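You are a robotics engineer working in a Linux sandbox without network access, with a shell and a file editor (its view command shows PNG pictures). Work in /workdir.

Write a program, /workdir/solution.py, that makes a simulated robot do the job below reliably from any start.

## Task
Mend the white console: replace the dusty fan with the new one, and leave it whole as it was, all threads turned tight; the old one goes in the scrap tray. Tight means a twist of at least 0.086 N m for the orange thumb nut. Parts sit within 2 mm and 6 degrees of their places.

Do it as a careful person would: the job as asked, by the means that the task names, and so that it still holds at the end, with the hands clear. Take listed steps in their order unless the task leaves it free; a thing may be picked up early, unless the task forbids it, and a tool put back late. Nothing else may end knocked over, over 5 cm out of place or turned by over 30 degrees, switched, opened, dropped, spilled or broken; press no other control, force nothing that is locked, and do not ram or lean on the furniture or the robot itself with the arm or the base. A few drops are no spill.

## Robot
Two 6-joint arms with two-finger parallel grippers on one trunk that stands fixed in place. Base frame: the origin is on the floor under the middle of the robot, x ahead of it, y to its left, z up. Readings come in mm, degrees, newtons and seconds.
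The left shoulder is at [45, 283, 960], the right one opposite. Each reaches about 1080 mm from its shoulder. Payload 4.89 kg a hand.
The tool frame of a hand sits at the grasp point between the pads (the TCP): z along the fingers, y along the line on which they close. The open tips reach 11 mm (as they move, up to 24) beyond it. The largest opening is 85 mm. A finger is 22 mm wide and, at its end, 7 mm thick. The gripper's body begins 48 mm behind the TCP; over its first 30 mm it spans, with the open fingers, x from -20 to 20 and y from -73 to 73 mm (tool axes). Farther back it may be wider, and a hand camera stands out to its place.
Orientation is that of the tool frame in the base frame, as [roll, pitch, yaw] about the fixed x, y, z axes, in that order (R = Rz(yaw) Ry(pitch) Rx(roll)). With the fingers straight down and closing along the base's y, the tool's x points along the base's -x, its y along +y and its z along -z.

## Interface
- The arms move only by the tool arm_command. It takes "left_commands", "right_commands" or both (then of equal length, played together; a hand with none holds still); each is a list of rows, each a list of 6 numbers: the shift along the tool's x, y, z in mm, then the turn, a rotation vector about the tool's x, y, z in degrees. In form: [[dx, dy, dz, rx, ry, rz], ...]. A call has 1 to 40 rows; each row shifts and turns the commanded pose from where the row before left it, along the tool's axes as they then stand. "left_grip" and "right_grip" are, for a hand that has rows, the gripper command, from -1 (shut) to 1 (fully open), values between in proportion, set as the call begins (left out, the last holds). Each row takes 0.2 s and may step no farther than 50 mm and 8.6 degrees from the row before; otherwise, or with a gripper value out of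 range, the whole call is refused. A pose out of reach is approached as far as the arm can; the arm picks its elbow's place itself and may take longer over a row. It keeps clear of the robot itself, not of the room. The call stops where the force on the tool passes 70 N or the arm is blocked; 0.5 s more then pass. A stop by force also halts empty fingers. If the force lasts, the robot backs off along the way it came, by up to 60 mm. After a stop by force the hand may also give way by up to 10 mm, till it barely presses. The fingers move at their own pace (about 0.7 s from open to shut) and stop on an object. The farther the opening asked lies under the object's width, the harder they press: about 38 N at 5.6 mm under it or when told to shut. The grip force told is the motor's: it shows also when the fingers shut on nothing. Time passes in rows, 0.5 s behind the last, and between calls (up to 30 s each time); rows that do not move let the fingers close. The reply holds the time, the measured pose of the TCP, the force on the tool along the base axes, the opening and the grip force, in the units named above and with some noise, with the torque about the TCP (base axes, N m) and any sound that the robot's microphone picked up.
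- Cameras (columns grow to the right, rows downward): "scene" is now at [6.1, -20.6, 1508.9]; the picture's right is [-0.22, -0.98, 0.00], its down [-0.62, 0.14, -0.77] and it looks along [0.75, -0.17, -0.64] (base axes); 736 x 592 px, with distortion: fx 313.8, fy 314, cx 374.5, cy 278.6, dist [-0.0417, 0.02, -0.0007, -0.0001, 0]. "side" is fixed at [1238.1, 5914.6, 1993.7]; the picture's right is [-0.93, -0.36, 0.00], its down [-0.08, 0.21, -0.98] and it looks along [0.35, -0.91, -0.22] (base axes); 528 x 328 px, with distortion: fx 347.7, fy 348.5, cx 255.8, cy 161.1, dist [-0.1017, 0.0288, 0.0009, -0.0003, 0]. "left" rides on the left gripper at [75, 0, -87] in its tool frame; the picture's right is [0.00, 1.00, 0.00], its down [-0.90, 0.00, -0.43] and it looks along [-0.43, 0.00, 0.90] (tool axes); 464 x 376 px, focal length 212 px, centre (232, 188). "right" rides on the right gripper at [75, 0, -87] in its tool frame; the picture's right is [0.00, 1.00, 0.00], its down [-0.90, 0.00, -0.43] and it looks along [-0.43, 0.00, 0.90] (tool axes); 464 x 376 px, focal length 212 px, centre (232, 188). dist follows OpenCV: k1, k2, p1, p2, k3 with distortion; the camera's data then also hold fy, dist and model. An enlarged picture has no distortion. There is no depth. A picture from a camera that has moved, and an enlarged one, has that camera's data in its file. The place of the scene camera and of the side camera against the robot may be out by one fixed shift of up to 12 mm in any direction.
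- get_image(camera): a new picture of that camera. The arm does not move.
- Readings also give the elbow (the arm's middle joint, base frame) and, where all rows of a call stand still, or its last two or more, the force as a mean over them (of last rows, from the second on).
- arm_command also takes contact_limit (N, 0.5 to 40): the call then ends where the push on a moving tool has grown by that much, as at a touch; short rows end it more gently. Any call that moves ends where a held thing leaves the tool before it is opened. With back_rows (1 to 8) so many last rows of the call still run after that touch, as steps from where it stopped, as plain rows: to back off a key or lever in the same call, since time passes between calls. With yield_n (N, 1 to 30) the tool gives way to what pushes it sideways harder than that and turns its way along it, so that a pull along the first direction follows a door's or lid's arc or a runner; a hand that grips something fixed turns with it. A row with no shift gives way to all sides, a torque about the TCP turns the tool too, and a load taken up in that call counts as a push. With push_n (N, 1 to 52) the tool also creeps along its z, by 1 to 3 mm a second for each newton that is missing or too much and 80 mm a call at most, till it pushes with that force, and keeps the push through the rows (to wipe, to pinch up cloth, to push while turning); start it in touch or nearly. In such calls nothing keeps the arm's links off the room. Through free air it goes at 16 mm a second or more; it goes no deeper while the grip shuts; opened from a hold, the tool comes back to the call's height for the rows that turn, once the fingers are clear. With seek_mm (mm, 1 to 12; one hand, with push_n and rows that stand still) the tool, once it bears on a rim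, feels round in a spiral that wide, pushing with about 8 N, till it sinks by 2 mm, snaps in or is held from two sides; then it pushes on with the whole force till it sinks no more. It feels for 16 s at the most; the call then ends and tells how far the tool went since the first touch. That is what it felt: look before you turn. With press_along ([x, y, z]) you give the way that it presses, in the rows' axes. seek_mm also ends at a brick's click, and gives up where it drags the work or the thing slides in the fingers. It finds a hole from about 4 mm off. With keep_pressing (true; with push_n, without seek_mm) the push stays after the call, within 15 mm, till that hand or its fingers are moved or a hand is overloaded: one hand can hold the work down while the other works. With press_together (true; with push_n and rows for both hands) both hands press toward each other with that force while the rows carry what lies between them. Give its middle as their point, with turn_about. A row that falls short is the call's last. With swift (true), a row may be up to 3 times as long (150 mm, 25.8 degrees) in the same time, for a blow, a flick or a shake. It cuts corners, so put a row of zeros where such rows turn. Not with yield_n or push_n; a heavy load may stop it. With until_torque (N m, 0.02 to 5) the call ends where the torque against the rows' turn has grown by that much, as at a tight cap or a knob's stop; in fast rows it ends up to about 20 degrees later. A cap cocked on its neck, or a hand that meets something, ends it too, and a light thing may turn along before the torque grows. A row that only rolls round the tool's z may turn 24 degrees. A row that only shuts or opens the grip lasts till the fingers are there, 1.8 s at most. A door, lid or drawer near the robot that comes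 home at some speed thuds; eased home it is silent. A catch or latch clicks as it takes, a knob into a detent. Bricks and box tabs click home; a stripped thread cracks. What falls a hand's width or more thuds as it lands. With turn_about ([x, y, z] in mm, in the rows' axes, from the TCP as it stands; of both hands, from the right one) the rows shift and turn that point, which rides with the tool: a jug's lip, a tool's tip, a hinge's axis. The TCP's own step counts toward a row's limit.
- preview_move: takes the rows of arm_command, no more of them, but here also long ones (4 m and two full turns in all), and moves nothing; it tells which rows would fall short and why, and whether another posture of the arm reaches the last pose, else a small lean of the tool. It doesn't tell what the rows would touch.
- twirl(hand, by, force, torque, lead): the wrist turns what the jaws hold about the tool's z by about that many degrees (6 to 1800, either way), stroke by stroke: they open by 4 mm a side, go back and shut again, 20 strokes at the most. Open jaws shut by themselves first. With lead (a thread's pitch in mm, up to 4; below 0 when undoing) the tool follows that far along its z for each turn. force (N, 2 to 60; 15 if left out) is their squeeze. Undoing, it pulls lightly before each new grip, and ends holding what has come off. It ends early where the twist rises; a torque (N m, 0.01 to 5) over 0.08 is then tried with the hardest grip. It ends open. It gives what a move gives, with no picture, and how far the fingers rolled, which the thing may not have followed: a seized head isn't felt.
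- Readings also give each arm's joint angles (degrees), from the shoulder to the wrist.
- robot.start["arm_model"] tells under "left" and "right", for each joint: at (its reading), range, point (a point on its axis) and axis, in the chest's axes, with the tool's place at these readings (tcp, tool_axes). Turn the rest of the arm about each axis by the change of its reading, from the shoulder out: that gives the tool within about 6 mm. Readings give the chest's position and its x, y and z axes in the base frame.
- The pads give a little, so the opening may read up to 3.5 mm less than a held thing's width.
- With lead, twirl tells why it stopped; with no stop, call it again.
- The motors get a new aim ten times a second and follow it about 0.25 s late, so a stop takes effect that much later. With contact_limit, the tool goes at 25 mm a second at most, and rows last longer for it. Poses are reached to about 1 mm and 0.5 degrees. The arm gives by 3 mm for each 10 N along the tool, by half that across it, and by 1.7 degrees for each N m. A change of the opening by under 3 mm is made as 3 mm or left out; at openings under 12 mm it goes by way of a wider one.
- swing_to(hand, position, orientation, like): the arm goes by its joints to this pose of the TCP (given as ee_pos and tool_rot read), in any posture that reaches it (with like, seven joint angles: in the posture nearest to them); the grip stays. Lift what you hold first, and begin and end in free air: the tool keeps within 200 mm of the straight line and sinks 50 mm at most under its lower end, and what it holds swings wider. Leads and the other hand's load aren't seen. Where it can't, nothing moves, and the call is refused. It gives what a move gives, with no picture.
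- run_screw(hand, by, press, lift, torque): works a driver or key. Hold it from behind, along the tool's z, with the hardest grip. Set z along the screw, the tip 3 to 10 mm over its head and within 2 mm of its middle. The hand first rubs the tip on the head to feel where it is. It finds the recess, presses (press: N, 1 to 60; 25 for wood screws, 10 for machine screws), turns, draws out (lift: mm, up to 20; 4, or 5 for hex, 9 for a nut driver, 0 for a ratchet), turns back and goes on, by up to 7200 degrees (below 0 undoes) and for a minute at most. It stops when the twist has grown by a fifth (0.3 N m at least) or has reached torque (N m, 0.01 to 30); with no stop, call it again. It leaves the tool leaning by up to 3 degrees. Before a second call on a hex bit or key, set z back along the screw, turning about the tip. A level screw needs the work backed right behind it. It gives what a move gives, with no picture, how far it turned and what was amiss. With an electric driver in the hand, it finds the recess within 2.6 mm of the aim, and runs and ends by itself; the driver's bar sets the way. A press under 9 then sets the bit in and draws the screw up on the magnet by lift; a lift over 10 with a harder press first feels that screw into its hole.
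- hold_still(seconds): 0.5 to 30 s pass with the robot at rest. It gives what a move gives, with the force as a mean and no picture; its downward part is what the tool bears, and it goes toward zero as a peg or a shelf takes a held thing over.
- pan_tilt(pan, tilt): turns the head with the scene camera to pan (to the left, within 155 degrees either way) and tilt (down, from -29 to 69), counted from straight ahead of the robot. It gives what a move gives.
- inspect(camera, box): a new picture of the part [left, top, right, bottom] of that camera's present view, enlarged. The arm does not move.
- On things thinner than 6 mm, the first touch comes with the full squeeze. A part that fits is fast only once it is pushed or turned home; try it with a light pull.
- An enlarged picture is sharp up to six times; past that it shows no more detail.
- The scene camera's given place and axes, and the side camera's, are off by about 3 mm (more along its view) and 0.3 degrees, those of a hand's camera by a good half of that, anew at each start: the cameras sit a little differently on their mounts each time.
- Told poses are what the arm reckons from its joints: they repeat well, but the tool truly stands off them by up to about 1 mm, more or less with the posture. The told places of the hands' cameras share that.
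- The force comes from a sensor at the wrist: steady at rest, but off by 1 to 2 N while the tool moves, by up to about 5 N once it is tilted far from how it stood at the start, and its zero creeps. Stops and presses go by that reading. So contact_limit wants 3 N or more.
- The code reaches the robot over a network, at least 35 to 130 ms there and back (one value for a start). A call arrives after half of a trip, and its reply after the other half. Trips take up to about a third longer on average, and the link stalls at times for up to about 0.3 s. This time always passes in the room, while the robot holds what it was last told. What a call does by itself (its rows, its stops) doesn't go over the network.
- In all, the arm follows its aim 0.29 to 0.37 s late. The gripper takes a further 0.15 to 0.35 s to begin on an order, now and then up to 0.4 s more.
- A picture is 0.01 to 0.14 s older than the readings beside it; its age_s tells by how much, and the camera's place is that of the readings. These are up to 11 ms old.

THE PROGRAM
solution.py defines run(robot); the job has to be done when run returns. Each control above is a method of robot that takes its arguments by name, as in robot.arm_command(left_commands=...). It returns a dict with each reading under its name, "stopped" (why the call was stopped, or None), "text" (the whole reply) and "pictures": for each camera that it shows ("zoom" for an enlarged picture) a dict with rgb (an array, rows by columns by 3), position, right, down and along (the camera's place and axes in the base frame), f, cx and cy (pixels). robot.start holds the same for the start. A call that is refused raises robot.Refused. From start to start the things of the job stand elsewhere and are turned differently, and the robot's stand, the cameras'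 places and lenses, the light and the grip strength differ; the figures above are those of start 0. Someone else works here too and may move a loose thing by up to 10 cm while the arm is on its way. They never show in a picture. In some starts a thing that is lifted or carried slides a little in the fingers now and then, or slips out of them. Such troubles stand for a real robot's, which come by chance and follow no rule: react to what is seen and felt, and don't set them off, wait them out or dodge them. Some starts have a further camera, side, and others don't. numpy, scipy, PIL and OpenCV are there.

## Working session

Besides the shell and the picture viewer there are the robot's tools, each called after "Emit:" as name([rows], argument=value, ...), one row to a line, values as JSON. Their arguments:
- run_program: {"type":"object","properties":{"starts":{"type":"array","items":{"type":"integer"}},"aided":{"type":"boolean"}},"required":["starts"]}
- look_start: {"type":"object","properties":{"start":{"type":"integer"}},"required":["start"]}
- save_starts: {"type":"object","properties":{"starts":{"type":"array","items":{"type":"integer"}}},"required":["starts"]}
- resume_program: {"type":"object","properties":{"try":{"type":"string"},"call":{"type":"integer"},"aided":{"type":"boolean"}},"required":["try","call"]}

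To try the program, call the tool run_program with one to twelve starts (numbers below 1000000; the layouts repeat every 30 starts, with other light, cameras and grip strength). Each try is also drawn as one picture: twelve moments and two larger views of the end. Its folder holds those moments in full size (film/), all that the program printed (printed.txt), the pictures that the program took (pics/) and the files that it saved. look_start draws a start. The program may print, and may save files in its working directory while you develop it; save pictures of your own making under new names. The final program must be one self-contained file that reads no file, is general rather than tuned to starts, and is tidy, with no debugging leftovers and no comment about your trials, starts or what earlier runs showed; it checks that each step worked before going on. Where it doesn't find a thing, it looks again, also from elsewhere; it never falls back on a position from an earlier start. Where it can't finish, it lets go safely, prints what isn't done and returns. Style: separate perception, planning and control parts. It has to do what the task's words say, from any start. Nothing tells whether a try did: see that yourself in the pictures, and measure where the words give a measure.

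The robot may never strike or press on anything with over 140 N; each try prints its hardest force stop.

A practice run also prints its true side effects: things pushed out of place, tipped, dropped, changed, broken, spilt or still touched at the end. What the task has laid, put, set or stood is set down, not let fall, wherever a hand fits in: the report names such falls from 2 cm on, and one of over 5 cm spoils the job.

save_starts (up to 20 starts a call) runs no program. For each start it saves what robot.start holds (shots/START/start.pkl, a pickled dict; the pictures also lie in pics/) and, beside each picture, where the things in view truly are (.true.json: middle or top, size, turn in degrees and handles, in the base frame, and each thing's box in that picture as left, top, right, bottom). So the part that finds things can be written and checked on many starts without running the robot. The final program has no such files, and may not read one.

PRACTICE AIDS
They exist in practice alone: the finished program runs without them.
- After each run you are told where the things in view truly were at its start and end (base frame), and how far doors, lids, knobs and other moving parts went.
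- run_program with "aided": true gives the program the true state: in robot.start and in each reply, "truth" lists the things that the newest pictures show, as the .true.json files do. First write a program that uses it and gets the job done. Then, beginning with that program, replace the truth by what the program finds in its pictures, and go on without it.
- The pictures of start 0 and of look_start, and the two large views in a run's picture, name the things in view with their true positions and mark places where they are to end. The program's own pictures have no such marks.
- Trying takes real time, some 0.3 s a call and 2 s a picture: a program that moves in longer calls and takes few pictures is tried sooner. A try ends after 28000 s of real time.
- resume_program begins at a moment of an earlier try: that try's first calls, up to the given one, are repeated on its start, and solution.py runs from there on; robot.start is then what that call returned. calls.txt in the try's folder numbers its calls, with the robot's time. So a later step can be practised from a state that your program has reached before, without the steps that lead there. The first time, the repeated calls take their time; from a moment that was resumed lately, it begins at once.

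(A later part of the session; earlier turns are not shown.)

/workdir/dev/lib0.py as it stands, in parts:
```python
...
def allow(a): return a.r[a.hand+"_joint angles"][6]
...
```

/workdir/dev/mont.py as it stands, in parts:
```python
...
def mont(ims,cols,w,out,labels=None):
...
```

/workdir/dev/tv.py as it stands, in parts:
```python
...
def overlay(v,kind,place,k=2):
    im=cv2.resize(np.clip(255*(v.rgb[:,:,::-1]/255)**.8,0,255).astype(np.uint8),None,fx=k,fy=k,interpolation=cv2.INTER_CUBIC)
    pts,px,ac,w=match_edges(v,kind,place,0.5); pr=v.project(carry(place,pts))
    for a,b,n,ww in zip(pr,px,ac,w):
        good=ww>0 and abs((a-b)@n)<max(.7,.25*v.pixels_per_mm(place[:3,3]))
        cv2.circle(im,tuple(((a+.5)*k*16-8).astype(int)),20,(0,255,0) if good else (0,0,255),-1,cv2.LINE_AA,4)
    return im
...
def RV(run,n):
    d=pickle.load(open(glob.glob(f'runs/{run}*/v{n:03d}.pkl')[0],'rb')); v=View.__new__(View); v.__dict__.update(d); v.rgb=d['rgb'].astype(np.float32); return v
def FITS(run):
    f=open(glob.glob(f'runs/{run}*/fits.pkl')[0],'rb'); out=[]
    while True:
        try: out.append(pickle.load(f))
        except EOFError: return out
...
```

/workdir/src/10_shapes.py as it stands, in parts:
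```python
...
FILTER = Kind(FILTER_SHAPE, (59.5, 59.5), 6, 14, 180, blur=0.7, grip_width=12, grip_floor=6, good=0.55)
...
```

```bash
cd /workdir && cat > dev/grips.py <<'E'
import sys,re,glob
for d in sorted(glob.glob('runs/%s*/log.txt'%sys.argv[1])):
    L=[re.sub(r' (right|left) joints allow[^]]*\]','',l.rstrip()) for l in open(d)]
    print('=====',d)
    last={}
    for i,l in enumerate(L):
        m=re.match(r'close_on (.*) t\d',l)
        if m and sys.argv[2] in m.group(1):
            j=i
            while j<len(L) and "'t_grip': -1.0" not in L[j] and not L[j].startswith('!!'): j+=1
            prev=[x for x in L[:j] if 'TRUE' in x and sys.argv[2] in x][-1]
            print(l); print('   before',prev.strip()[:100])
            for x in L[j:j+5]:
                if 'TRUE' in x and sys.argv[2] not in x: continue
                print('  ',x.strip()[:130])
E
python3 dev/grips.py 020 nut | grep -v "_limit': 20\|held" | head -150
```

```text
===== runs/020_start0/log.txt
===== runs/020_start1/log.txt
close_on second nut t362 #208
   before TRUE orange thumb nut [-185.55   -7.79  -68.33] y-23.98 t0.20 tilt 0 {}
   #213 t370  n1 {'t_grip': -1.0} [-184.82   -7.74  -42.19] y0.15 t0.38 j76 F [0.7, 0.5, -0.3] Tz 0.03 w 14.8 44.7
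   TRUE orange thumb nut [-184.95   -7.93  -67.79] y-22.05 t0.11 tilt 2 {}
   TRUE orange thumb nut [-184.95   -7.92  -62.79] y-22.05 t0.11 tilt 2 {}
close_on second nut t386 #229
   before TRUE orange thumb nut [-186.09   -7.01  -67.82] y-22.09 t0.12 tilt 0 {}
   #232 t391  n1 {'t_grip': -1.0} [-185.9    -6.18  -41.92] y0.21 t0.26 j76 F [0.3, 1.0, -0.6] Tz 0.01 w 14.8 44.5
   TRUE orange thumb nut [-186.09   -5.59  -66.82] y-22.09 t0.12 tilt 1 {}
   TRUE orange thumb nut [-186.09   -5.59  -63.82] y-22.09 t0.12 tilt 1 {}
close_on first nut t492 #279
   before TRUE orange thumb nut [ 25.16  24.63 -24.66] y161.91 t0.13 tilt 0 {}
   #283 t497  n1 {'t_grip': -1.0} [-229.51  -11.17  -42.43] y0.19 t0.13 j79 F [0.3, -0.5, 0.0] Tz 0.01 w 14.8 44.5
   TRUE orange thumb nut [-228.23  -11.51  -65.73] y-22.01 t0.13 tilt 2 {}
   TRUE orange thumb nut [-228.23  -11.5   -61.73] y-22.01 t0.13 tilt 2 {}
close_on first nut t513 #299
   before TRUE orange thumb nut [-230.67  -12.16  -67.7 ] y-21.95 t0.13 tilt 0 {}
   #305 t522  n1 {'t_grip': -1.0} [-230.54  -12.24  -42.4 ] y0.05 t0.29 j79 F [0.4, 0.5, -0.4] Tz 0.02 w 14.8 44.6
   TRUE orange thumb nut [-229.97  -12.86  -66.7 ] y-21.95 t0.13 tilt 2 {}
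   TRUE orange thumb nut [-229.97  -12.85  -62.7 ] y-21.95 t0.13 tilt 2 {}
close_on first nut t540 #321
   before TRUE orange thumb nut [-228.35  -12.35  -67.85] y-21.98 t0.14 tilt 0 {}
   #327 t549  n1 {'t_grip': -1.0} [-229.29  -12.37  -42.75] y0.12 t0.28 j79 F [0.3, 0.3, -0.4] Tz -0.02 w 14.8 45.2
   TRUE orange thumb nut [-229.05  -13.06  -66.84] y-21.98 t0.14 tilt 3 {}
   TRUE orange thumb nut [-229.06  -13.05  -62.84] y-21.98 t0.14 tilt 3 {}
close_on first nut t565 #343
   before TRUE orange thumb nut [-230.78  -11.98  -67.79] y-22.96 t0.13 tilt 0 {}
   #346 t570  n1 {'t_grip': -1.0} [-231.08  -11.78  -42.39] y-0.06 t0.07 j79 F [0.3, 0.6, -0.2] Tz -0.01 w 14.8 44.5
   TRUE orange thumb nut [-230.78  -11.97  -63.79] y-21.96 t0.13 tilt 2 {}
   #348 t572  n2 {} [-231.21  -11.5    49.71] y-0.06 t0.07 j79 F [0.4, 0.2, -0.8] Tz 0.0 w 14.8 44.6
close_on first nut t586 #362
   before TRUE orange thumb nut [-231.07  -11.49  -67.76] y-22.97 t0.13 tilt 0 {}
   #367 t594  n1 {'t_grip': -1.0} [-230.52  -10.44  -42.66] y-0.27 t0.33 j80 F [0.8, 0.5, -0.1] Tz 0.03 w 14.8 44.7
   TRUE orange thumb nut [-230.36  -10.78  -66.76] y-22.97 t0.13 tilt 0 {}
   TRUE orange thumb nut [-230.36  -10.77  -62.76] y-22.97 t0.13 tilt 0 {}
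===== runs/020_start10/log.txt
close_on second nut t335 #192
   before TRUE orange thumb nut [-208.31  -38.99  -67.77] y-46.79 t0.15 tilt 0 {}
   #197 t342  n1 {'t_grip': -1.0} [-208.65  -39.9   -42.85] y-0.12 t0.08 j81 F [0.6, 0.2, 0.5] Tz 0.0 w 16.8 42.4
   TRUE orange thumb nut [-208.73  -40.23  -67.35] y-47.82 t0.07 tilt 11 {}
   TRUE orange thumb nut [-208.73  -40.23  -63.35] y-47.82 t0.07 tilt 11 {}
close_on second nut t359 #213
   before TRUE orange thumb nut [-208.73  -40.23  -67.35] y-48.82 t0.07 tilt 0 {}
   #217 t365  n1 {'t_grip': -1.0} [-208.85  -41.11  -42.45] y-0.02 t0.24 j81 F [0.4, 0.3, 0.7] Tz 0.0 w 16.8 41.2
   TRUE orange thumb nut [-208.02  -40.93  -67.36] y-48.82 t0.07 tilt 9 {}
   TRUE orange thumb nut [-208.72  -41.65  -63.36] y-48.82 t0.07 tilt 9 {}
close_on second nut t381 #233
   before TRUE orange thumb nut [-210.15  -38.82  -67.35] y-55.82 t0.07 tilt 0 {}
   #237 t387  n1 {'t_grip': -1.0} [-210.06  -39.91  -42.85] y0.08 t0.30 j81 F [-0.2, 0.2, 0.2] Tz 0.01 w 15.2 42.2
   TRUE orange thumb nut [-209.44  -39.53  -65.35] y-70.82 t0.07 tilt 2 {}
   TRUE orange thumb nut [-209.43  -39.53  -61.35] y-70.82 t0.07 tilt 2 {}
close_on second nut t403 #253
   before TRUE orange thumb nut [-209.87  -38.84  -67.49] y-67.82 t0.06 tilt 0 {}
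   #256 t409  n1 {'t_grip': -1.0} [-210.37  -39.65  -42.59] y-0.02 t0.25 j81 F [0.6, 0.1, 0.0] Tz 0.02 w 14.8 41.9
   TRUE orange thumb nut [-209.87  -38.84  -66.49] y-67.82 t0.06 tilt 1 {}
   TRUE orange thumb nut [-209.87  -38.85  -62.49] y-67.82 t0.06 tilt 1 {}
close_on second nut t425 #272
   before TRUE orange thumb nut [-209.3   -39.59  -67.55] y-67.82 t0.06 tilt 0 {}
   #277 t433  n1 {'t_grip': -1.0} [-209.45  -40.04  -42.15] y0.08 t0.06 j81 F [-0.2, 0.5, -0.3] Tz 0.02 w 14.8 41.6
   TRUE orange thumb nut [-209.3   -39.6   -63.55] y-67.82 t0.06 tilt 0 {}
   #279 t435  n2 {} [-209.5   -40.12   50.05] y0.08 t0.06 j81 F [0.0, 1.1, -0.2] Tz 0.01 w 14.8 41.5
close_on second nut t449 #293
   before TRUE orange thumb nut [-209.98  -40.49  -67.61] y-66.79 t0.07 tilt 0 {}
   #299 t458  n1 {'t_grip': -1.0} [-209.3   -41.5   -42.31] y-0.19 t0.14 j81 F [-0.9, -0.2, 0.4] Tz 0.02 w 14.8 41.8
   TRUE orange thumb nut [-209.27  -41.2   -67.61] y-67.79 t0.07 tilt 1 {}
   TRUE orange thumb nut [-209.28  -41.2   -62.61] y-67.79 t0.07 tilt 1 {}
close_on first nut t560 #347
   before TRUE orange thumb nut [ 24.72  25.29 -24.26] y103.18 t0.08 tilt 0 {}
   #352 t568  n1 {'t_grip': -1.0} [-165.47  -63.6   -41.8 ] y-0.01 t0.25 j77 F [0.1, 0.5, -0.1] Tz 0.0 w 14.8 41.9
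   TRUE orange thumb nut [-165.26  -63.36  -67.5 ] y-67.81 t0.05 tilt 0 {}
   TRUE orange thumb nut [-165.26  -63.36  -64.5 ] y-67.81 t0.05 tilt 0 {}
===== runs/020_start13/log.txt
close_on second nut t331 #195
   before TRUE orange thumb nut [-176.05  -35.09  -67.56] y-46.93 t0.13 tilt 0 {}
   #199 t337  n1 {'t_grip': -1.0} [-176.58  -34.91  -42.18] y-0.05 t0.08 j79 F [0.1, 0.9, -0.6] Tz 0.01 w 16.0 35.0
   TRUE orange thumb nut [-175.84  -34.8   -66.38] y-47.95 t0.13 tilt 1 {}
   TRUE orange thumb nut [-175.83  -34.8   -63.38] y-47.95 t0.13 tilt 1 {}
close_on second nut t352 #215
   before TRUE orange thumb nut [-177.39  -35.98  -67.43] y-47.93 t0.11 tilt 0 {}
   #218 t357  n1 {'t_grip': -1.0} [-177.94  -36.02  -42.53] y-0.13 t0.04 j79 F [0.0, 0.1, -0.3] Tz 0.01 w 16.0 34.6
   TRUE orange thumb nut [-177.39  -35.98  -65.43] y-48.93 t0.11 tilt 2 {}
   TRUE orange thumb nut [-177.38  -35.99  -61.43] y-48.93 t0.11 tilt 2 {}
close_on second nut t372 #234
   before TRUE orange thumb nut [-178.54  -35.9   -67.31] y-47.92 t0.09 tilt 0 {}
   #239 t379  n1 {'t_grip': -1.0} [-179.02  -35.73  -42.41] y-0.12 t0.32 j79 F [-0.2, 0.2, -0.4] Tz 0.01 w 16.0 35.1
   TRUE orange thumb nut [-177.83  -35.2   -67.31] y-49.92 t0.09 tilt 0 {}
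   TRUE orange thumb nut [-177.83  -35.2   -63.31] y-49.92 t0.09 tilt 0 {}
close_on first nut t491 #293
   before TRUE orange thumb nut [ 25.5   25.34 -24.33] y128.04 t0.08 tilt 0 {}
   #297 t497  n1 {'t_grip': -1.0} [-176.61  -84.14  -42.13] y-0.18 t0.44 j78 F [0.0, 0.5, -0.1] Tz -0.02 w 16.0 34.7
   TRUE orange thumb nut [-176.86  -83.76  -67.33] y-48.88 t0.09 tilt 0 {}
   TRUE orange thumb nut [-176.85  -83.76  -63.33] y-48.88 t0.09 tilt 0 {}
===== runs/020_start5/log.txt
===== runs/020_start7/log.txt
close_on second nut t344 #199
   before TRUE orange thumb nut [-309.9   -20.61  -66.97] y-38.92 t0.11 tilt 0 {}
   #205 t352  n1 {'t_grip': -1.0} [-309.42  -20.09  -41.82] y0.07 t0.51 j85 F [0.0, -0.1, 0.3] Tz 0.01 w 16.0 39.6
   TRUE orange thumb nut [-310.03  -20.69  -64.82] y-36.93 t0.13 tilt 3 {}
   TRUE orange thumb nut [-310.02  -20.68  -60.82] y-36.93 t0.13 tilt 2 {}
close_on second nut t370 #221
   before TRUE orange thumb nut [-310.24  -19.41  -66.85] y-35.88 t0.14 tilt 0 {}
   #225 t376  n1 {'t_grip': -1.0} [-309.91  -19.51  -41.35] y0.12 t0.10 j85 F [-0.1, 0.4, 0.3] Tz 0.03 w 15.7 39.7
   TRUE orange thumb nut [-310.23  -19.4   -65.85] y-34.88 t0.14 tilt 1 {}
   TRUE orange thumb nut [-310.23  -19.4   -61.85] y-34.88 t0.14 tilt 1 {}
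close_on first nut t539 #319
   before TRUE orange thumb nut [ 24.41  24.48 -24.46] y93.14 t0.11 tilt 0 {}
   #324 t547  n1 {'t_grip': -1.0} [-263.63  -19.15  -42.08] y0.02 t0.36 j82 F [-0.1, 0.0, 0.9] Tz 0.01 w 14.8 40.0
   TRUE orange thumb nut [-263.32  -19.25  -64.88] y-67.88 t0.14 tilt 0 {}
   TRUE orange thumb nut [-263.31  -19.24  -60.88] y-67.88 t0.14 tilt 0 {}
close_on first nut t563 #340
   before TRUE orange thumb nut [-265.45  -19.97  -66.88] y-66.88 t0.14 tilt 0 {}
   #343 t568  n1 {'t_grip': -1.0} [-265.04  -20.    -42.68] y0.12 t0.24 j82 F [-0.1, 0.0, 0.6] Tz 0.03 w 15.1 39.9
   TRUE orange thumb nut [-265.45  -19.97  -66.88] y-66.88 t0.14 tilt 4 {}
   TRUE orange thumb nut [-265.44  -19.96  -62.88] y-66.88 t0.14 tilt 3 {}
```

```bash
cd /workdir && python3 dev/grips.py 020 guard | cut -c1-140 | head -100
```

```text
===== runs/020_start0/log.txt
===== runs/020_start1/log.txt
close_on guard t244 #119
   before TRUE fan guard [ -0.43  -0.6  -26.74] y0.02 t0.20 tilt 0 {}
   #122 t249  n1 {'t_grip': -1.0} [-0.37  0.51  1.79] y0.37 t0.48 j63 F [0.3, 0.7, -0.9] Tz 0.02 w 17.6 44.4
   held [-0.56  0.   -0.41  0.1   0.2  -0.25]
   #123 t251  n4 {'_limit': 20} [-0.5   0.45 14.19] y0.37 t0.48 j63 F [0.2, 0.1, -1.0] Tz 0.01 w 17.6 44.4
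   TRUE fan guard [ -0.73  -0.37 -14.62] y-0.03 t0.26 tilt 0 {}
   #124 t252  n1 {} [-0.44  0.57 49.39] y0.37 t0.48 j63 F [0.3, -0.5, -1.1] Tz 0.02 w 17.6 44.6
close_on guard t310 #168
   before TRUE fan guard [-238.09  -70.75  -67.73] y-1.06 t0.11 tilt 0 {}
   #171 t316  n1 {'t_grip': -1.0} [-177.15  -75.85  -39.6 ] y0.34 t0.67 j74 F [0.5, 1.0, -0.6] Tz 0.01 w 0.0 36.3
   #172 t317  n1 {'t_grip': -0.32} [-177.15  -75.85  -39.6 ] y0.34 t0.67 j74 F [0.3, 0.6, -0.6] Tz 0.01 w 28.8 0.0
   !! close_on Mishap the fingers did not get hold of the guard
   !! take Mishap the fingers did not get hold of the guard
   !! put_in Mishap the fingers did not get hold of the guard
close_on guard t325 #178
   before TRUE fan guard [-238.09  -70.75  -67.73] y-1.06 t0.11 tilt 0 {}
   #181 t330  n1 {'t_grip': -1.0} [-237.46  -70.35  -40.13] y-1.06 t0.24 j80 F [0.4, 0.4, -0.5] Tz 0.01 w 17.6 44.4
   TRUE fan guard [-237.38  -70.04  -67.73] y-1.06 t0.11 tilt 0 {}
   held [-0.5   0.   -0.12  0.1   0.1  -0.21]
   #182 t332  n2 {'_limit': 20} [-237.46  -70.2   -37.13] y-1.06 t0.24 j80 F [0.2, 0.1, -0.9] Tz -0.01 w 17.6 44.8
   TRUE fan guard [-237.38  -70.04  -64.73] y-1.06 t0.11 tilt 0 {}
close_on guard t340 #188
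   before TRUE fan guard [-124.21  -20.54    0.21] y43.94 t0.11 tilt 0 {}
   #191 t345  n1 {'t_grip': -1.0} [-124.35  -20.35   27.51] y-45.96 t0.16 j117 F [1.0, 0.9, 0.3] Tz 0.0 w 18.0 44.5
   TRUE fan guard [-124.2   -20.54   -0.79] y43.94 t0.11 tilt 1 {}
   held [ 0.1   0.   -0.14 -0.2  -0.   -0.01]
   #192 t346  n2 {'_limit': 20} [-124.07  -20.06   31.51] y-45.96 t0.16 j117 F [0.8, 0.8, -1.0] Tz 0.0 w 18.0 45.2
   TRUE fan guard [-124.21  -20.54    3.21] y43.94 t0.11 tilt 1 {}
===== runs/020_start10/log.txt
close_on guard t245 #121
   before TRUE fan guard [ -0.3    0.96 -26.46] y0.17 t0.10 tilt 0 {}
   #124 t250  n1 {'t_grip': -1.0} [0.03 0.29 0.5 ] y-0.09 t0.59 j67 F [0.2, -0.5, 0.5] Tz -0.01 w 17.6 41.9
   held [-0.73  0.    0.42  0.3   0.5   0.09]
   #125 t251  n4 {'_limit': 20} [ 0.16 -0.15 13.  ] y-0.09 t0.59 j67 F [0.5, 0.1, -0.7] Tz -0.02 w 17.6 41.9
   TRUE fan guard [ -0.87  -0.18 -14.3 ] y0.21 t0.11 tilt 0 {}
   #126 t252  n1 {} [-0.23 -0.71 49.6 ] y-0.09 t0.50 j67 F [-0.1, 0.3, -0.5] Tz 0.0 w 17.6 41.8
close_on guard t311 #171
   before TRUE fan guard [-288.53  -23.09  -67.62] y0.21 t0.11 tilt 0 {}
   #174 t317  n1 {'t_grip': -1.0} [-287.76  -23.9   -39.18] y0.01 t0.37 j87 F [0.1, 0.4, 0.2] Tz 0.0 w 17.6 41.9
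   held [-0.47  0.   -0.81 -0.3   0.1  -0.03]
   #175 t318  n2 {'_limit': 20} [-287.83  -23.69  -35.58] y0.01 t0.37 j87 F [0.0, 0.0, -0.4] Tz 0.0 w 17.6 42.5
   TRUE fan guard [-288.63  -22.88  -63.28] y0.21 t0.07 tilt 0 {}
   #176 t319  n2 {} [-288.42  -23.44   50.12] y0.01 t0.37 j87 F [1.1, 0.3, -0.5] Tz -0.01 w 17.6 41.6
===== runs/020_start13/log.txt
close_on guard t236 #120
   before TRUE fan guard [  1.06  -0.38 -26.83] y0.07 t0.14 tilt 0 {}
   #124 t243  n1 {'t_grip': -1.0} [ 0.5 -0.4  0.7] y0.07 t0.27 j66 F [-0.2, 0.2, -0.4] Tz 0.0 w 17.7 34.8
   held [-0.4   0.   -0.1   0.1  -0.3  -0.08]
   #125 t244  n4 {'_limit': 20} [ 0.5  0.  12.8] y0.07 t0.27 j66 F [-0.1, 0.5, -1.2] Tz -0.02 w 17.7 34.9
   TRUE fan guard [  0.23  -0.09 -14.5 ] y0.06 t0.11 tilt 0 {}
   #126 t245  n1 {} [ 0.76 -0.07 49.3 ] y0.07 t0.29 j66 F [-0.5, 0.6, -1.7] Tz -0.04 w 17.7 34.7
close_on guard t308 #174
   before TRUE fan guard [-396.46   32.82  -77.64] y0.06 t0.11 tilt 0 {}
   #177 t313  n1 {'t_grip': -1.0} [-397.     31.87  -49.2 ] y-0.04 t0.38 j95 F [0.0, 0.0, 0.0] Tz -0.01 w 17.7 34.6
   TRUE fan guard [-397.18   31.92  -76.9 ] y0.06 t0.13 tilt 0 {}
   held [ 0.34  0.   -0.41  0.1  -0.3   0.04]
   #178 t314  n2 {'_limit': 20} [-397.07   31.51  -45.5 ] y-0.04 t0.39 j95 F [0.0, 0.0, -1.3] Tz 0.0 w 17.7 34.6
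   TRUE fan guard [-397.18   31.91  -72.9 ] y0.06 t0.13 tilt 0 {}
===== runs/020_start5/log.txt
===== runs/020_start7/log.txt
close_on guard t237 #117
   before TRUE fan guard [  0.12  -0.35 -26.47] y0.10 t0.10 tilt 0 {}
   #120 t242  n1 {'t_grip': -1.0} [-0.72 -0.12  0.66] y-0.22 t0.40 j65 F [-0.3, 0.6, 0.9] Tz 0.01 w 17.6 39.8
   held [ 0.8   0.   -0.01 -0.1  -0.3   0.2 ]
   #121 t244  n4 {'_limit': 20} [-0.42  0.18 12.46] y-0.22 t0.40 j65 F [0.0, 0.3, -0.3] Tz -0.02 w 17.6 40.2
   TRUE fan guard [ -0.18  -0.27 -14.54] y0.08 t0.12 tilt 0 {}
   #122 t245  n1 {} [-0.56  0.15 49.86] y-0.22 t0.40 j65 F [-0.1, 0.6, -0.3] Tz 0.0 w 17.6 39.5
close_on guard t309 #170
   before TRUE fan guard [-184.4   -13.16  -67.08] y1.09 t0.14 tilt 0 {}
   #173 t314  n1 {'t_grip': -1.0} [-197.04  -75.73  -39.69] y-0.01 t0.33 j76 F [0.0, 0.4, 0.4] Tz 0.01 w 0.0 31.4
   #174 t316  n1 {'t_grip': -0.32} [-197.04  -75.73  -39.69] y-0.01 t0.33 j76 F [0.2, 0.3, 0.1] Tz 0.02 w 28.8 0.1
   !! close_on Mishap the fingers did not get hold of the guard
   !! take Mishap the fingers did not get hold of the guard
   !! put_in Mishap the fingers did not get hold of the guard
close_on guard t323 #180
   before TRUE fan guard [-184.4   -13.16  -67.08] y1.09 t0.14 tilt 0 {}
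   #183 t329  n1 {'t_grip': -1.0} [-182.72  -12.91  -40.39] y1.59 t0.26 j75 F [0.4, 0.5, 0.7] Tz 0.01 w 17.6 39.8
   held [-0.94  0.    0.27  0.2   0.1  -0.33]
   #184 t330  n2 {'_limit': 20} [-182.85  -12.91  -36.39] y1.59 t0.26 j75 F [0.2, 0.1, -0.3] Tz -0.02 w 17.6 40.1
   TRUE fan guard [-184.39  -13.15  -63.08] y1.09 t0.14 tilt 0 {}
   #185 t331  n2 {} [-183.23  -13.53   50.62] y1.59 t0.26 j75 F [0.4, 0.2, -0.4] Tz -0.01 w 17.6 39.8
```

```bash
cd /workdir && dev/full 020_start10 'STEP 12' 'STEP 13' 190 | grep -v "    fit" | head -130
```

```text
STEP 12 call 397
put_in dust filter t666 #397
take dust filter t666 #397
find dust filter t666 #397
  #398 t668  n6 {'t_grip': 1.0} [258.79 -32.14  50.51] y-0.13 t0.13 j50 F [1.0, 0.1, -0.1] Tz 0.01 w 85.2 0.1 
close_on dust filter t668 #399
  #400 t671  n3 {'t_grip': -0.46} [252.24 -31.66 -23.3 ] y-0.13 t0.38 j51 F [0.5, 0.2, -1.1] Tz 0.01 w 22.8 0.0 
  #401 t673  n4 {'_limit': 6} [252.69 -30.94 -36.3 ] y-0.13 t0.38 j51 F [0.5, -0.2, 0.8] Tz 0.03 w 22.8 0.0 
  #402 t674  n1 {'t_grip': -1.0} [252.76 -30.87 -36.  ] y-0.13 t0.38 j51 F [1.2, -0.2, 0.4] Tz 0.01 w 12.0 41.8 
    held [-0.49  0.    0.43 -0.2   0.2   0.01]
  #403 t675  n2 {'_limit': 20} [252.47 -31.16 -32.5 ] y-0.13 t0.38 j51 F [0.6, 0.0, -0.7] Tz 0.01 w 12.0 41.9 
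      TRUE dust filter [252.65 -30.42 -63.  ] y0.17 t0.10 tilt 0 {}
  #404 t676  n2 {} [252.21 -31.52  50.1 ] y-0.13 t0.24 j51 F [0.1, 0.3, -1.0] Tz -0.01 w 12.0 42.6 
      TRUE dust filter [251.83 -31.21  19.  ] y0.17 t0.10 tilt 0 {}
lower_into_seat dust filter t676 #404
  #405 t678  n6 {} [-0.39 -0.37 49.87] y-0.13 t0.38 j67 F [0.7, -0.1, -0.3] Tz 0.02 w 12.0 41.5 
      TRUE dust filter [-0.7  -0.13 18.67] y0.17 t0.10 tilt 0 {}
measure_held  t678 #406
    held [ 5.67 -0.18  0.45 -0.17  0.21 -0.1 ]
  #407 t680  n1 {} [-5.1   0.22 28.21] y-0.11 t0.36 j67 F [0.4, 0.7, 0.5] Tz 0.01 w 12.0 41.7 
      TRUE dust filter [-5.13  0.17 -2.39] y0.19 t0.08 tilt 0 {}
  #408 t681  n3 {} [-4.89  0.29 28.31] y0.19 t0.27 j67 F [0.9, 0.7, -0.3] Tz 0.0 w 12.0 41.5 
  #409 t682  n3 {} [-5.59  0.57 28.51] y0.09 t0.16 j67 F [-0.1, 0.6, -0.3] Tz 0.01 w 12.0 41.6 
      TRUE dust filter [-5.84  0.87 -2.39] y0.19 t0.08 tilt 0 {}
  #410 t684  n3 {} [-5.88 -0.14 28.31] y-0.01 t0.27 j67 F [0.2, 0.7, -0.3] Tz -0.01 w 12.0 41.7 
      TRUE dust filter [-6.55  0.17 -3.39] y0.19 t0.08 tilt 0 {}
  #411 t685  n6 {'_limit': 10.0} [-5.3   0.01 20.51] y0.09 t0.20 j67 F [0.5, 0.7, -0.5] Tz 0.01 w 12.0 42.0 stopped in row 5 touch
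      TRUE dust filter [ -5.83   0.88 -14.39] y0.19 t0.08 tilt 5 {}
  #412 t686  n1 {} [-5.38 -0.07 28.91] y0.09 t0.71 j67 F [0.5, 0.5, -0.7] Tz 0.0 w 12.0 41.7 
      TRUE dust filter [-5.13  0.17 -5.39] y0.19 t0.08 tilt 4 {}
  #413 t688  n6 {'_limit': 10.0} [-5.51  0.08 20.71] y0.09 t0.17 j67 F [1.1, -0.3, 1.1] Tz 0.0 w 12.0 42.2 stopped in row 5 touch
  #414 t689  n1 {} [-5.59 -0.14 27.41] y0.09 t0.88 j67 F [0.2, 1.1, -0.2] Tz 0.0 w 12.0 42.7 
      TRUE dust filter [-5.13  0.17 -7.39] y0.19 t0.08 tilt 4 {}
  #415 t690  n3 {} [-5.38  1.21 27.41] y0.19 t0.77 j67 F [-0.1, 0.1, -0.7] Tz -0.02 w 12.0 41.8 
      TRUE dust filter [-5.13  1.59 -7.39] y0.19 t0.08 tilt 4 {}
  #416 t691  n3 {} [-5.24  0.64 27.91] y0.09 t0.57 j67 F [0.7, 0.3, 0.1] Tz 0.01 w 12.0 41.9 
      TRUE dust filter [-5.84  0.88 -7.39] y0.19 t0.08 tilt 5 {}
  #417 t693  n6 {'_limit': 10.0} [-5.52  1.07 20.11] y0.19 t0.35 j67 F [0.2, 0.3, 1.9] Tz -0.04 w 12.0 41.7 stopped in row 6 touch
      TRUE dust filter [ -5.83   0.88 -15.39] y0.19 t0.08 tilt 5 {}
  #418 t694  n1 {} [-6.02  0.14 27.51] y0.19 t0.78 j67 F [-0.1, 1.0, -0.4] Tz -0.01 w 12.0 41.5 
      TRUE dust filter [-6.54  0.17 -7.39] y0.19 t0.08 tilt 5 {}
  #419 t695  n3 {} [-6.16  0.71 26.81] y0.19 t0.47 j67 F [0.7, 0.7, -0.6] Tz 0.01 w 12.0 41.7 
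      TRUE dust filter [-6.55  1.58 -8.39] y0.19 t0.08 tilt 5 {}
  #420 t697  n6 {'_limit': 10.0} [-5.66  0.79 20.11] y0.09 t0.30 j67 F [0.5, -0.4, 2.3] Tz 0.0 w 12.0 42.4 stopped in row 5 touch
  #421 t698  n1 {} [-7.15 -0.43 28.21] y0.09 t0.62 j67 F [0.4, 0.1, -0.4] Tz 0.01 w 12.0 42.0 
      TRUE dust filter [-7.96  0.16 -7.39] y0.19 t0.08 tilt 5 {}
  #422 t699  n3 {} [-6.58  0.42 27.01] y-0.11 t0.77 j68 F [1.1, 0.6, -0.3] Tz 0.02 w 12.0 42.1 
      TRUE dust filter [-7.25  0.87 -8.39] y0.19 t0.08 tilt 5 {}
  #423 t700  n3 {} [-6.93 -0.5  27.61] y0.29 t0.80 j67 F [0.8, 0.0, -0.5] Tz -0.01 w 12.0 42.1 
  #424 t702  n3 {} [-6.44  0.28 27.51] y-0.01 t0.87 j68 F [1.1, 1.5, 0.0] Tz 0.0 w 12.0 41.6 
  #425 t703  n6 {'_limit': 10.0} [-5.44  0.15 20.41] y-0.01 t0.57 j67 F [0.6, -0.3, 1.4] Tz 0.01 w 12.0 42.6 stopped in row 5 touch
  #426 t704  n1 {} [-7.36 -0.07 27.51] y-0.01 t0.50 j67 F [0.4, -0.4, -0.3] Tz 0.0 w 12.0 41.9 
  #427 t705  n3 {} [-6.93 -0.92 27.81] y0.19 t0.49 j67 F [2.0, 1.0, 0.6] Tz 0.03 w 12.0 42.1 
      TRUE dust filter [-7.25 -0.54 -8.39] y0.19 t0.08 tilt 5 {}
  #428 t706  n3 {} [-6.23 -0.92 27.61] y0.29 t0.36 j67 F [0.1, 0.3, 0.5] Tz 0.0 w 12.0 42.4 
  #429 t708  n3 {} [-6.16 -0.28 27.41] y-0.11 t0.47 j67 F [-0.5, 0.7, 0.0] Tz 0.02 w 12.0 42.1 
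      TRUE dust filter [-6.54  0.17 -8.39] y0.19 t0.08 tilt 5 {}
  #430 t710  n6 {'_limit': 10.0} [-5.58 -0.13 19.91] y0.09 t0.16 j67 F [0.8, -0.8, 1.6] Tz 0.0 w 12.0 41.3 stopped in row 5 touch
  #431 t710  n1 {} [-5.66 -0.07 27.91] y0.09 t0.36 j67 F [1.6, 0.5, -0.1] Tz -0.01 w 12.0 41.6 
  #432 t712  n3 {} [-5.8  -0.63 27.51] y0.09 t0.80 j67 F [-0.1, 1.0, -0.2] Tz 0.03 w 12.0 41.7 
      TRUE dust filter [-5.83 -0.53 -8.39] y0.19 t0.08 tilt 5 {}
  #433 t713  n6 {'_limit': 10.0} [-5.44 -0.56 19.81] y0.09 t0.44 j67 F [1.5, -0.3, 2.0] Tz 0.0 w 12.0 42.1 stopped in row 6 touch
      TRUE dust filter [ -5.82  -0.53 -16.39] y0.19 t0.08 tilt 5 {}
!! lower_into_seat Mishap the dust filter does not go into its seat
!! put_in Mishap the dust filter does not go into its seat
put_in dust filter t713 #433
lay_aside  t713 #433
  #434 t714  n1 {} [-5.68 -0.93 49.21] y0.09 t0.64 j67 F [0.5, 0.1, -0.2] Tz 0.0 w 12.0 41.8 
      TRUE dust filter [-5.86 -0.55 13.61] y0.19 t0.08 tilt 5 {}
  #435 t716  n6 {} [259.22 -30.27  51.69] y0.29 t0.37 j50 F [0.6, 0.3, -0.4] Tz 0.0 w 12.0 41.9 
      TRUE dust filter [259.4  -30.1   15.89] y0.19 t0.08 tilt 5 {}
measure_held  t716 #435
      TRUE dust filter [259.4  -30.1   14.89] y0.19 t0.08 tilt 5 {}
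    held [-1.34 -0.21  1.   -0.17  5.43 -0.14]
set_down  t716 #436
  #437 t718  n2 {} [257.32 -32.06  -7.72] y0.18 t4.97 j51 F [0.1, 1.0, -0.3] Tz 0.01 w 12.0 41.8 
      TRUE dust filter [259.47 -31.47 -39.11] y0.19 t0.08 tilt 1 {}
  #438 t720  n11 {'_limit': 4.0} [258.41 -31.26 -36.11] y0.18 t4.97 j51 F [-0.2, 0.8, 2.0] Tz 0.0 w 12.0 41.6 stopped in row 9 touch
      TRUE dust filter [260.21 -30.73 -67.11] y0.19 t0.08 tilt 1 {}
  #439 t722  n1 {'t_grip': -0.46} [258.55 -31.26 -36.11] y0.28 t4.97 j51 F [0.2, 0.5, 1.1] Tz -0.01 w 22.8 0.1 
      TRUE dust filter [260.21 -30.73 -67.11] y0.19 t0.08 tilt 0 {}
  #440 t723  n1 {} [258.23 -31.57  -6.31] y0.28 t4.97 j51 F [0.4, 1.0, 0.0] Tz 0.0 w 22.8 0.0 
take dust filter t723 #440
find dust filter t723 #440
  #441 t724  n2 {'t_grip': 1.0} [259.65 -31.96  50.39] y-0.21 t0.37 j50 F [0.9, 1.0, -0.9] Tz 0.0 w 84.8 0.0 
close_on dust filter t724 #442
  #443 t727  n2 {'t_grip': -0.46} [258.75 -31.76 -22.71] y0.19 t0.17 j50 F [0.3, 1.0, 0.5] Tz 0.0 w 23.2 0.0 
  #444 t729  n4 {'_limit': 6} [258.76 -31.61 -35.91] y0.19 t0.17 j50 F [0.5, -0.3, 0.4] Tz 0.01 w 23.2 0.1 
  #445 t730  n1 {'t_grip': -1.0} [258.76 -31.75 -35.91] y0.19 t0.26 j50 F [0.3, 0.4, 0.5] Tz 0.0 w 12.0 42.0 
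      TRUE dust filter [259.5  -31.44 -67.11] y0.19 t0.08 tilt 0 {}
    held [ 0.77  0.    0.47  0.3   0.   -0.09]
  #446 t731  n2 {'_limit': 20} [258.69 -31.55 -32.21] y0.19 t0.17 j50 F [0.8, 0.9, -0.9] Tz 0.0 w 12.0 42.4 
      TRUE dust filter [259.5  -31.45 -63.11] y0.19 t0.08 tilt 0 {}
  #447 t732  n2 {} [258.8  -31.68  49.79] y0.19 t0.26 j50 F [1.0, -0.2, -0.6] Tz 0.0 w 12.0 41.5 
      TRUE dust filter [259.4  -31.51  18.89] y0.19 t0.08 tilt 0 {}
lower_into_seat dust filter t732 #447
  #448 t735  n6 {} [ 0.32  0.14 51.71] y0.19 t0.17 j67 F [0.6, 0.7, 0.6] Tz 0.0 w 12.0 41.4 
      TRUE dust filter [ 1.2   0.88 20.62] y0.19 t0.08 tilt 0 {}
measure_held  t735 #449
    held [ 6.92  0.02  0.13  0.13  0.03 -0.09]
  #450 t737  n1 {} [-6.8   0.02 27.4 ] y-0.12 t0.13 j67 F [1.6, 0.0, 0.4] Tz 0.1 w 12.0 42.0 
      TRUE dust filter [-5.76  0.47 -4.4 ] y0.18 t0.09 tilt 0 {}
  #451 t738  n6 {'_limit': 10.0} [-7.01 -0.19 25.8 ] y-0.02 t0.20 j67 F [0.9, 0.2, 1.5] Tz 0.07 w 12.0 41.6 stopped in row 4 touch
      TRUE dust filter [-5.76  0.47 -5.4 ] y0.18 t0.09 tilt 0 {}
  #452 t740  n1 {} [-7.22  0.44 27.7 ] y0.08 t0.16 j67 F [0.9, -1.0, 0.0] Tz 0.1 w 12.0 42.2 
  #453 t741  n3 {} [-7.15  0.23 28.  ] y-0.22 t0.14 j67 F [0.9, 0.1, -0.1] Tz 0.05 w 12.0 41.7 
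  #454 t742  n3 {} [-7.01  0.65 28.1 ] y0.18 t0.27 j67 F [0.7, -0.5, -0.7] Tz 0.01 w 12.0 41.8 
      TRUE dust filter [-6.47  1.17 -3.4 ] y0.18 t0.09 tilt 0 {}
  #455 t744  n3 {} [-6.87 -0.19 28.3 ] y0.18 t0.14 j67 F [0.6, 0.7, 0.4] Tz -0.01 w 12.0 42.0 
      TRUE dust filter [-5.76  0.47 -3.4 ] y0.18 t0.09 tilt 0 {}
  #456 t745  n6 {'_limit': 10.0} [-6.44  0.09 25.6 ] y0.18 t0.14 j67 F [0.4, 0.3, 1.7] Tz 0.01 w 12.0 42.2 stopped in row 4 touch
  #457 t746  n1 {} [-6.52  0.16 27.6 ] y0.18 t0.56 j67 F [0.4, -0.2, 0.0] Tz 0.01 w 12.0 42.0 
      TRUE dust filter [-5.76  0.47 -4.4 ] y0.18 t0.09 tilt 1 {}
  #458 t747  n3 {} [-7.08  0.72 28.1 ] y-0.22 t0.36 j67 F [0.9, 0.4, -0.4] Tz 0.02 w 12.0 41.7 
  #459 t749  n3 {} [-6.94  0.58 28.2 ] y-0.02 t0.28 j67 F [1.1, 0.8, -0.2] Tz 0.02 w 12.0 41.4 
  #460 t750  n6 {'_limit': 10.0} [-6.73  0.52 25.7 ] y-0.02 t0.20 j67 F [0.5, 0.5, 2.2] Tz 0.02 w 12.0 41.9 stopped in row 4 touch
  #461 t751  n1 {} [-6.94  0.44 27.9 ] y-0.02 t0.28 j67 F [0.4, 0.4, -0.5] Tz 0.02 w 12.0 41.7 
  #462 t752  n6 {'_limit': 10.0} [-6.58  0.66 25.7 ] y-0.02 t0.28 j67 F [0.4, 0.6, 1.2] Tz 0.02 w 12.0 41.7 stopped in row 4 touch
  #463 t753  n1 {} [-7.08 -0.12 27.9 ] y0.48 t0.70 j67 F [1.3, 0.1, -0.6] Tz -0.04 w 12.0 41.9 
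  #464 t754  n3 {} [-7.5  -0.83 28.3 ] y-0.02 t0.60 j67 F [2.2, -3.2, 0.4] Tz 0.04 w 12.0 40.8 
      TRUE dust filter [-6.47 -0.24 -3.4 ] y0.18 t0.09 tilt 1 {}
  #465 t756  n3 {} [-7.44  0.37 28.5 ] y0.18 t0.55 j67 F [2.8, -2.3, -0.2] Tz -0.15 w 12.0 42.1 
  #466 t757  n6 {'_limit': 10.0} [-6.79  0.45 21.3 ] y0.18 t0.16 j67 F [4.2, 0.9, -1.2] Tz -0.03 w 12.0 42.0 stopped in row 5 touch
      TRUE dust filter [ -5.75   0.48 -15.4 ] y0.18 t0.09 tilt 5 {}
  #467 t758  n1 {} [-9.28  0.36 29.7 ] y0.58 t0.32 j67 F [3.6, 4.0, -0.9] Tz 0.2 w 12.0 42.0 
      TRUE dust filter [-8.59  0.46 -6.4 ] y0.18 t0.09 tilt 5 {}
  #468 t759  n3 {} [-7.58 -1.19 30.2 ] y-0.12 t0.62 j67 F [0.2, 1.0, 2.2] Tz -0.02 w 12.0 41.7 
      TRUE dust filter [-7.17 -0.95 -6.4 ] y0.18 t0.09 tilt 5 {}
  #469 t761  n3 {} [-6.94 -0.55 30.1 ] y-0.12 t0.76 j68 F [0.7, 0.8, 1.0] Tz -0.02 w 12.0 41.9 
      TRUE dust filter [-6.47 -0.24 -6.4 ] y0.18 t0.09 tilt 5 {}
```

```bash
cd /workdir && cat dev/tv.py; dev/lg 020_start10 | awk '/STEP 12/,/STEP 13/' | grep "fit\|held \["
```

```text
import sys,time,glob,pickle; sys.path.insert(0,'dev')
exec(''.join(open(f).read() for f in sorted(glob.glob('src/[0-9]*.py'))))
from geo import pk,truth; from mont import mont
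np.set_printoptions(precision=2,suppress=True,linewidth=170)
def V(tag,d='g18',corr=np.eye(4)):
    p=pk(tag,d); return View(p,camera_pose(p)@corr,pose(p['tcp'],axes=p['R']),p['w'])
def overlay(v,kind,place,k=2):
    im=cv2.resize(np.clip(255*(v.rgb[:,:,::-1]/255)**.8,0,255).astype(np.uint8),None,fx=k,fy=k,interpolation=cv2.INTER_CUBIC)
    pts,px,ac,w=match_edges(v,kind,place,0.5); pr=v.project(carry(place,pts))
    for a,b,n,ww in zip(pr,px,ac,w):
        good=ww>0 and abs((a-b)@n)<max(.7,.25*v.pixels_per_mm(place[:3,3]))
        cv2.circle(im,tuple(((a+.5)*k*16-8).astype(int)),20,(0,255,0) if good else (0,0,255),-1,cv2.LINE_AA,4)
    return im
def S(T): return '%s yaw %.2f tilt %.2f'%(T[:3,3],yaw_of(T),tilt_of(T))
def start_views(s):
    st=pickle.load(open(f'shots/{s}/start.pkl','rb')); out={}
    for n,p in st['pictures'].items():
        tool=None
        if n in('left','right'): tool=pose(st[n+'_ee_pos'],axes=Rotation.from_euler('xyz',st[n+'_tool_rot'],degrees=True).as_matrix())
        out[n]=View(p,None,tool,85)
    return st,out
def RV(run,n):
    d=pickle.load(open(glob.glob(f'runs/{run}*/v{n:03d}.pkl')[0],'rb')); v=View.__new__(View); v.__dict__.update(d); v.rgb=d['rgb'].astype(np.float32); return v
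def FITS(run):
    f=open(glob.glob(f'runs/{run}*/fits.pkl')[0],'rb'); out=[]
    while True:
        try: out.append(pickle.load(f))
        except EOFError: return out
def show(run,ns,cols=3,w=620,refit=False):
    F=FITS(run); ims=[];L=[]
    for n in ns:
        v=RV(run,n); fs=[f for f in F if f[0]==n]
        if not fs: ims.append(np.clip(255*(v.rgb[:,:,::-1]/255)**.8,0,255).astype(np.uint8)); L.append(str(n)); continue
        _,name,gs,a,k,res,scr=fs[-1]; kind=globals()[name]; v.screens=scr; place=res[0][0]; q=res[0][1]
        if refit: f=locate(v,kind,gs,*a,**k)[0]; place,q=f.place,f.quality
        ims.append(overlay(v,kind,place)); L.append('%d %s %.2f'%(n,name,q))
    mont(ims,cols,w,'dev/t.png',L)
    fit v73 FILTER [252.41 -32.05 -66.95] y-0.12 t0.09 vs guess [-6.26 -0.5  10.73 -0.13  0.02  0.01] q [0.98, 0.98, 0.98, 0.64] seen 1.00 0.8s
    held [-0.49  0.    0.43 -0.2   0.2   0.01]
    fit v74 FILTER [ 5.58 -0.55 19.12] y-0.17 t0.04 vs guess [ 6.16 -0.18  0.04  0.03  0.01 -0.11] q [0.79, 0.79, 0.68] seen 0.62 0.1s
    fit v74 FILTER [-0.54 -0.44 19.05] y-0.16 t0.14 vs guess [ 0.35 -0.08  2.95 -0.12  6.1  -0.09] q [0.8, 0.79, 0.79, 0.79] seen 0.63 0.4s
    held [ 5.67 -0.18  0.45 -0.17  0.21 -0.1 ]
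    fit v74 CONSOLE [ 0.22 -0.3   0.06] y-0.02 t0.02 vs guess [ 0.22 -0.3   0.06  0.01 -0.02 -0.02] q [1.0] seen 0.52 0.1s
    fit v75 FILTER [258.26 -30.95  20.4 ] y0.14 t5.09 vs guess [-7.01 -0.04  0.53 -0.01  5.22 -0.03] q [0.72, 0.56, 0.19] seen 0.63 0.1s
    fit v75 FILTER [258.24 -30.95  20.38] y0.15 t5.16 vs guess [-6.63 -0.04  4.23 -0.   11.28 -0.02] q [0.73, 0.73, 0.72, 0.72] seen 0.63 0.5s
    held [-1.34 -0.21  1.   -0.17  5.43 -0.14]
    fit v76 FILTER [259.57 -31.84 -66.81] y0.10 t0.11 vs guess [-0.13 -0.4  10.92 -0.14  0.02  0.06] q [0.98, 0.98, 0.98, 0.65] seen 1.00 0.9s
    held [ 0.77  0.    0.47  0.3   0.   -0.09]
    fit v77 FILTER [ 7.28 -0.   20.12] y0.11 t0.12 vs guess [ 6.14  0.03 -0.35 -0.17  0.03 -0.  ] q [0.85, 0.77, 0.67] seen 0.63 0.1s
    fit v77 FILTER [ 1.15 -0.07 20.17] y0.10 t0.24 vs guess [ 0.3  -0.03  2.69 -0.07  5.83 -0.01] q [0.78, 0.77, 0.77, 0.69] seen 0.64 0.5s
    held [ 6.92  0.02  0.13  0.13  0.03 -0.09]
    fit v77 CONSOLE [-0.07 -1.01  0.  ] y0.00 t0.02 vs guess [-0.07 -1.01  0.    0.    0.02  0.  ] q [0.93] seen 0.50 0.1s
    fit v78 FILTER [260.39 -30.82  20.04] y0.64 t2.14 vs guess [-6.19 -1.57  0.94  0.02  2.06  0.56] q [0.5, 0.44, 0.33] seen 0.62 0.1s
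    fit v78 FILTER [259.8  -30.91  19.67] y0.05 t3.50 vs guess [-6.38 -1.67  4.26 -0.17  9.45 -0.02] q [0.5, 0.5, 0.44, 0.41] seen 0.62 0.5s
    held [ 6.92  0.02  0.13  0.13  0.03 -0.09]
    fit v79 FILTER [252.88 -32.29 -66.38] y-0.06 t0.29 vs guess [32.15 -1.36 11.28  0.18 -0.11 -0.06] q [1.0, 0.88, 0.78, 0.77] seen 1.00 3.6s
    fit v80 FILTER [252.9  -32.08 -66.73] y-0.04 t0.11 vs guess [ 0.02  0.21 10.94 -0.12  0.    0.02] q [0.98, 0.98, 0.98, 0.98] seen 1.00 1.0s
    held [-0.83  0.   -0.6  -0.1   0.5   0.28]
    fit v81 FILTER [ 5.84 -0.26 17.59] y-0.44 t0.61 vs guess [ 6.2  -0.16  0.01 -0.   -0.57 -0.42] q [0.82, 0.77, 0.63] seen 0.61 0.1s
    fit v81 FILTER [-0.49 -0.15 17.32] y-0.49 t0.16 vs guess [ 0.16 -0.05  2.74 -0.2   5.97 -0.47] q [0.8, 0.79, 0.77, 0.77] seen 0.64 0.5s
    held [ 5.38 -0.13 -0.64 -0.1  -0.07 -0.15]
    fit v81 CONSOLE [-0.32  1.33  0.03] y-0.00 t0.00 vs guess [-0.32  1.33  0.03  0.   -0.   -0.  ] q [1.0] seen 0.50 0.1s
    fit v82 FILTER [258.04 -31.72  16.87] y0.17 t5.57 vs guess [-7.3   0.06 -2.21  0.09  6.   -0.04] q [0.76, 0.63, 0.3] seen 0.66 0.1s
    fit v82 FILTER [258.04 -31.72  16.86] y0.17 t5.59 vs guess [-7.18  0.06  1.54  0.08 12.01 -0.04] q [0.77, 0.76, 0.44, 0.4] seen 0.66 0.5s
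    held [-1.92 -0.06 -2.86 -0.01  5.93 -0.19]
    fit v83 FILTER [259.93 -31.87 -66.55] y0.11 t0.04 vs guess [ 0.18 -0.31 11.12 -0.08  0.06 -0.  ] q [0.98, 0.98, 0.98, 0.68] seen 1.00 1.0s
    held [-0.23  0.    0.3  -0.    0.2  -0.08]
    fit v84 FILTER [-0.41 -0.29 19.89] y0.03 t0.15 vs guess [-0.1  -0.11 -0.3  -0.03 -0.38 -0.1 ] q [0.78, 0.77, 0.69] seen 0.64 0.1s
    fit v84 FILTER [-0.41 -0.29 19.89] y0.03 t0.14 vs guess [ 0.18 -0.11  2.69 -0.04  5.62 -0.1 ] q [0.78, 0.78, 0.77, 0.76] seen 0.64 0.5s
    held [-0.33 -0.11  0.   -0.03 -0.18 -0.17]
    fit v84 CONSOLE [ 0.06 -0.28  0.01] y0.01 t0.01 vs guess [ 0.06 -0.28  0.01 -0.01 -0.01  0.01] q [1.0] seen 0.52 0.1s
    fit v85 CONSOLE [-0.05  0.11  0.04] y0.00 t0.02 vs guess [-0.05  0.11  0.04 -0.01 -0.02  0.  ] q [1.0] seen 0.96 0.1s
    fit v85 FILTER [ -0.11  -0.23 -17.3 ] y-0.25 t0.10 vs guess [-0.11 -0.23  0.7  -0.05 -0.09 -0.25] q [0.94, 0.34, 0.27] seen 1.00 0.1s
```

```bash
cd /workdir && python3 - <<'E'
exec(open('dev/tv.py').read())
F=FITS('020_start10'); ims=[];L=[]
for n in (74,77):
    v=RV('020_start10',n); fs=[f for f in F if f[0]==n]
    _,name,gs,a,k,res,scr=fs[0]; v.screens=scr
    for r in res[:2]:
        ims.append(overlay(v,FILTER,r[0],3)); L.append('%d %.2f'%(n,r[1]))
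mont(ims,2,900,'dev/t.png',L)
E
```

```text
(no output)
```

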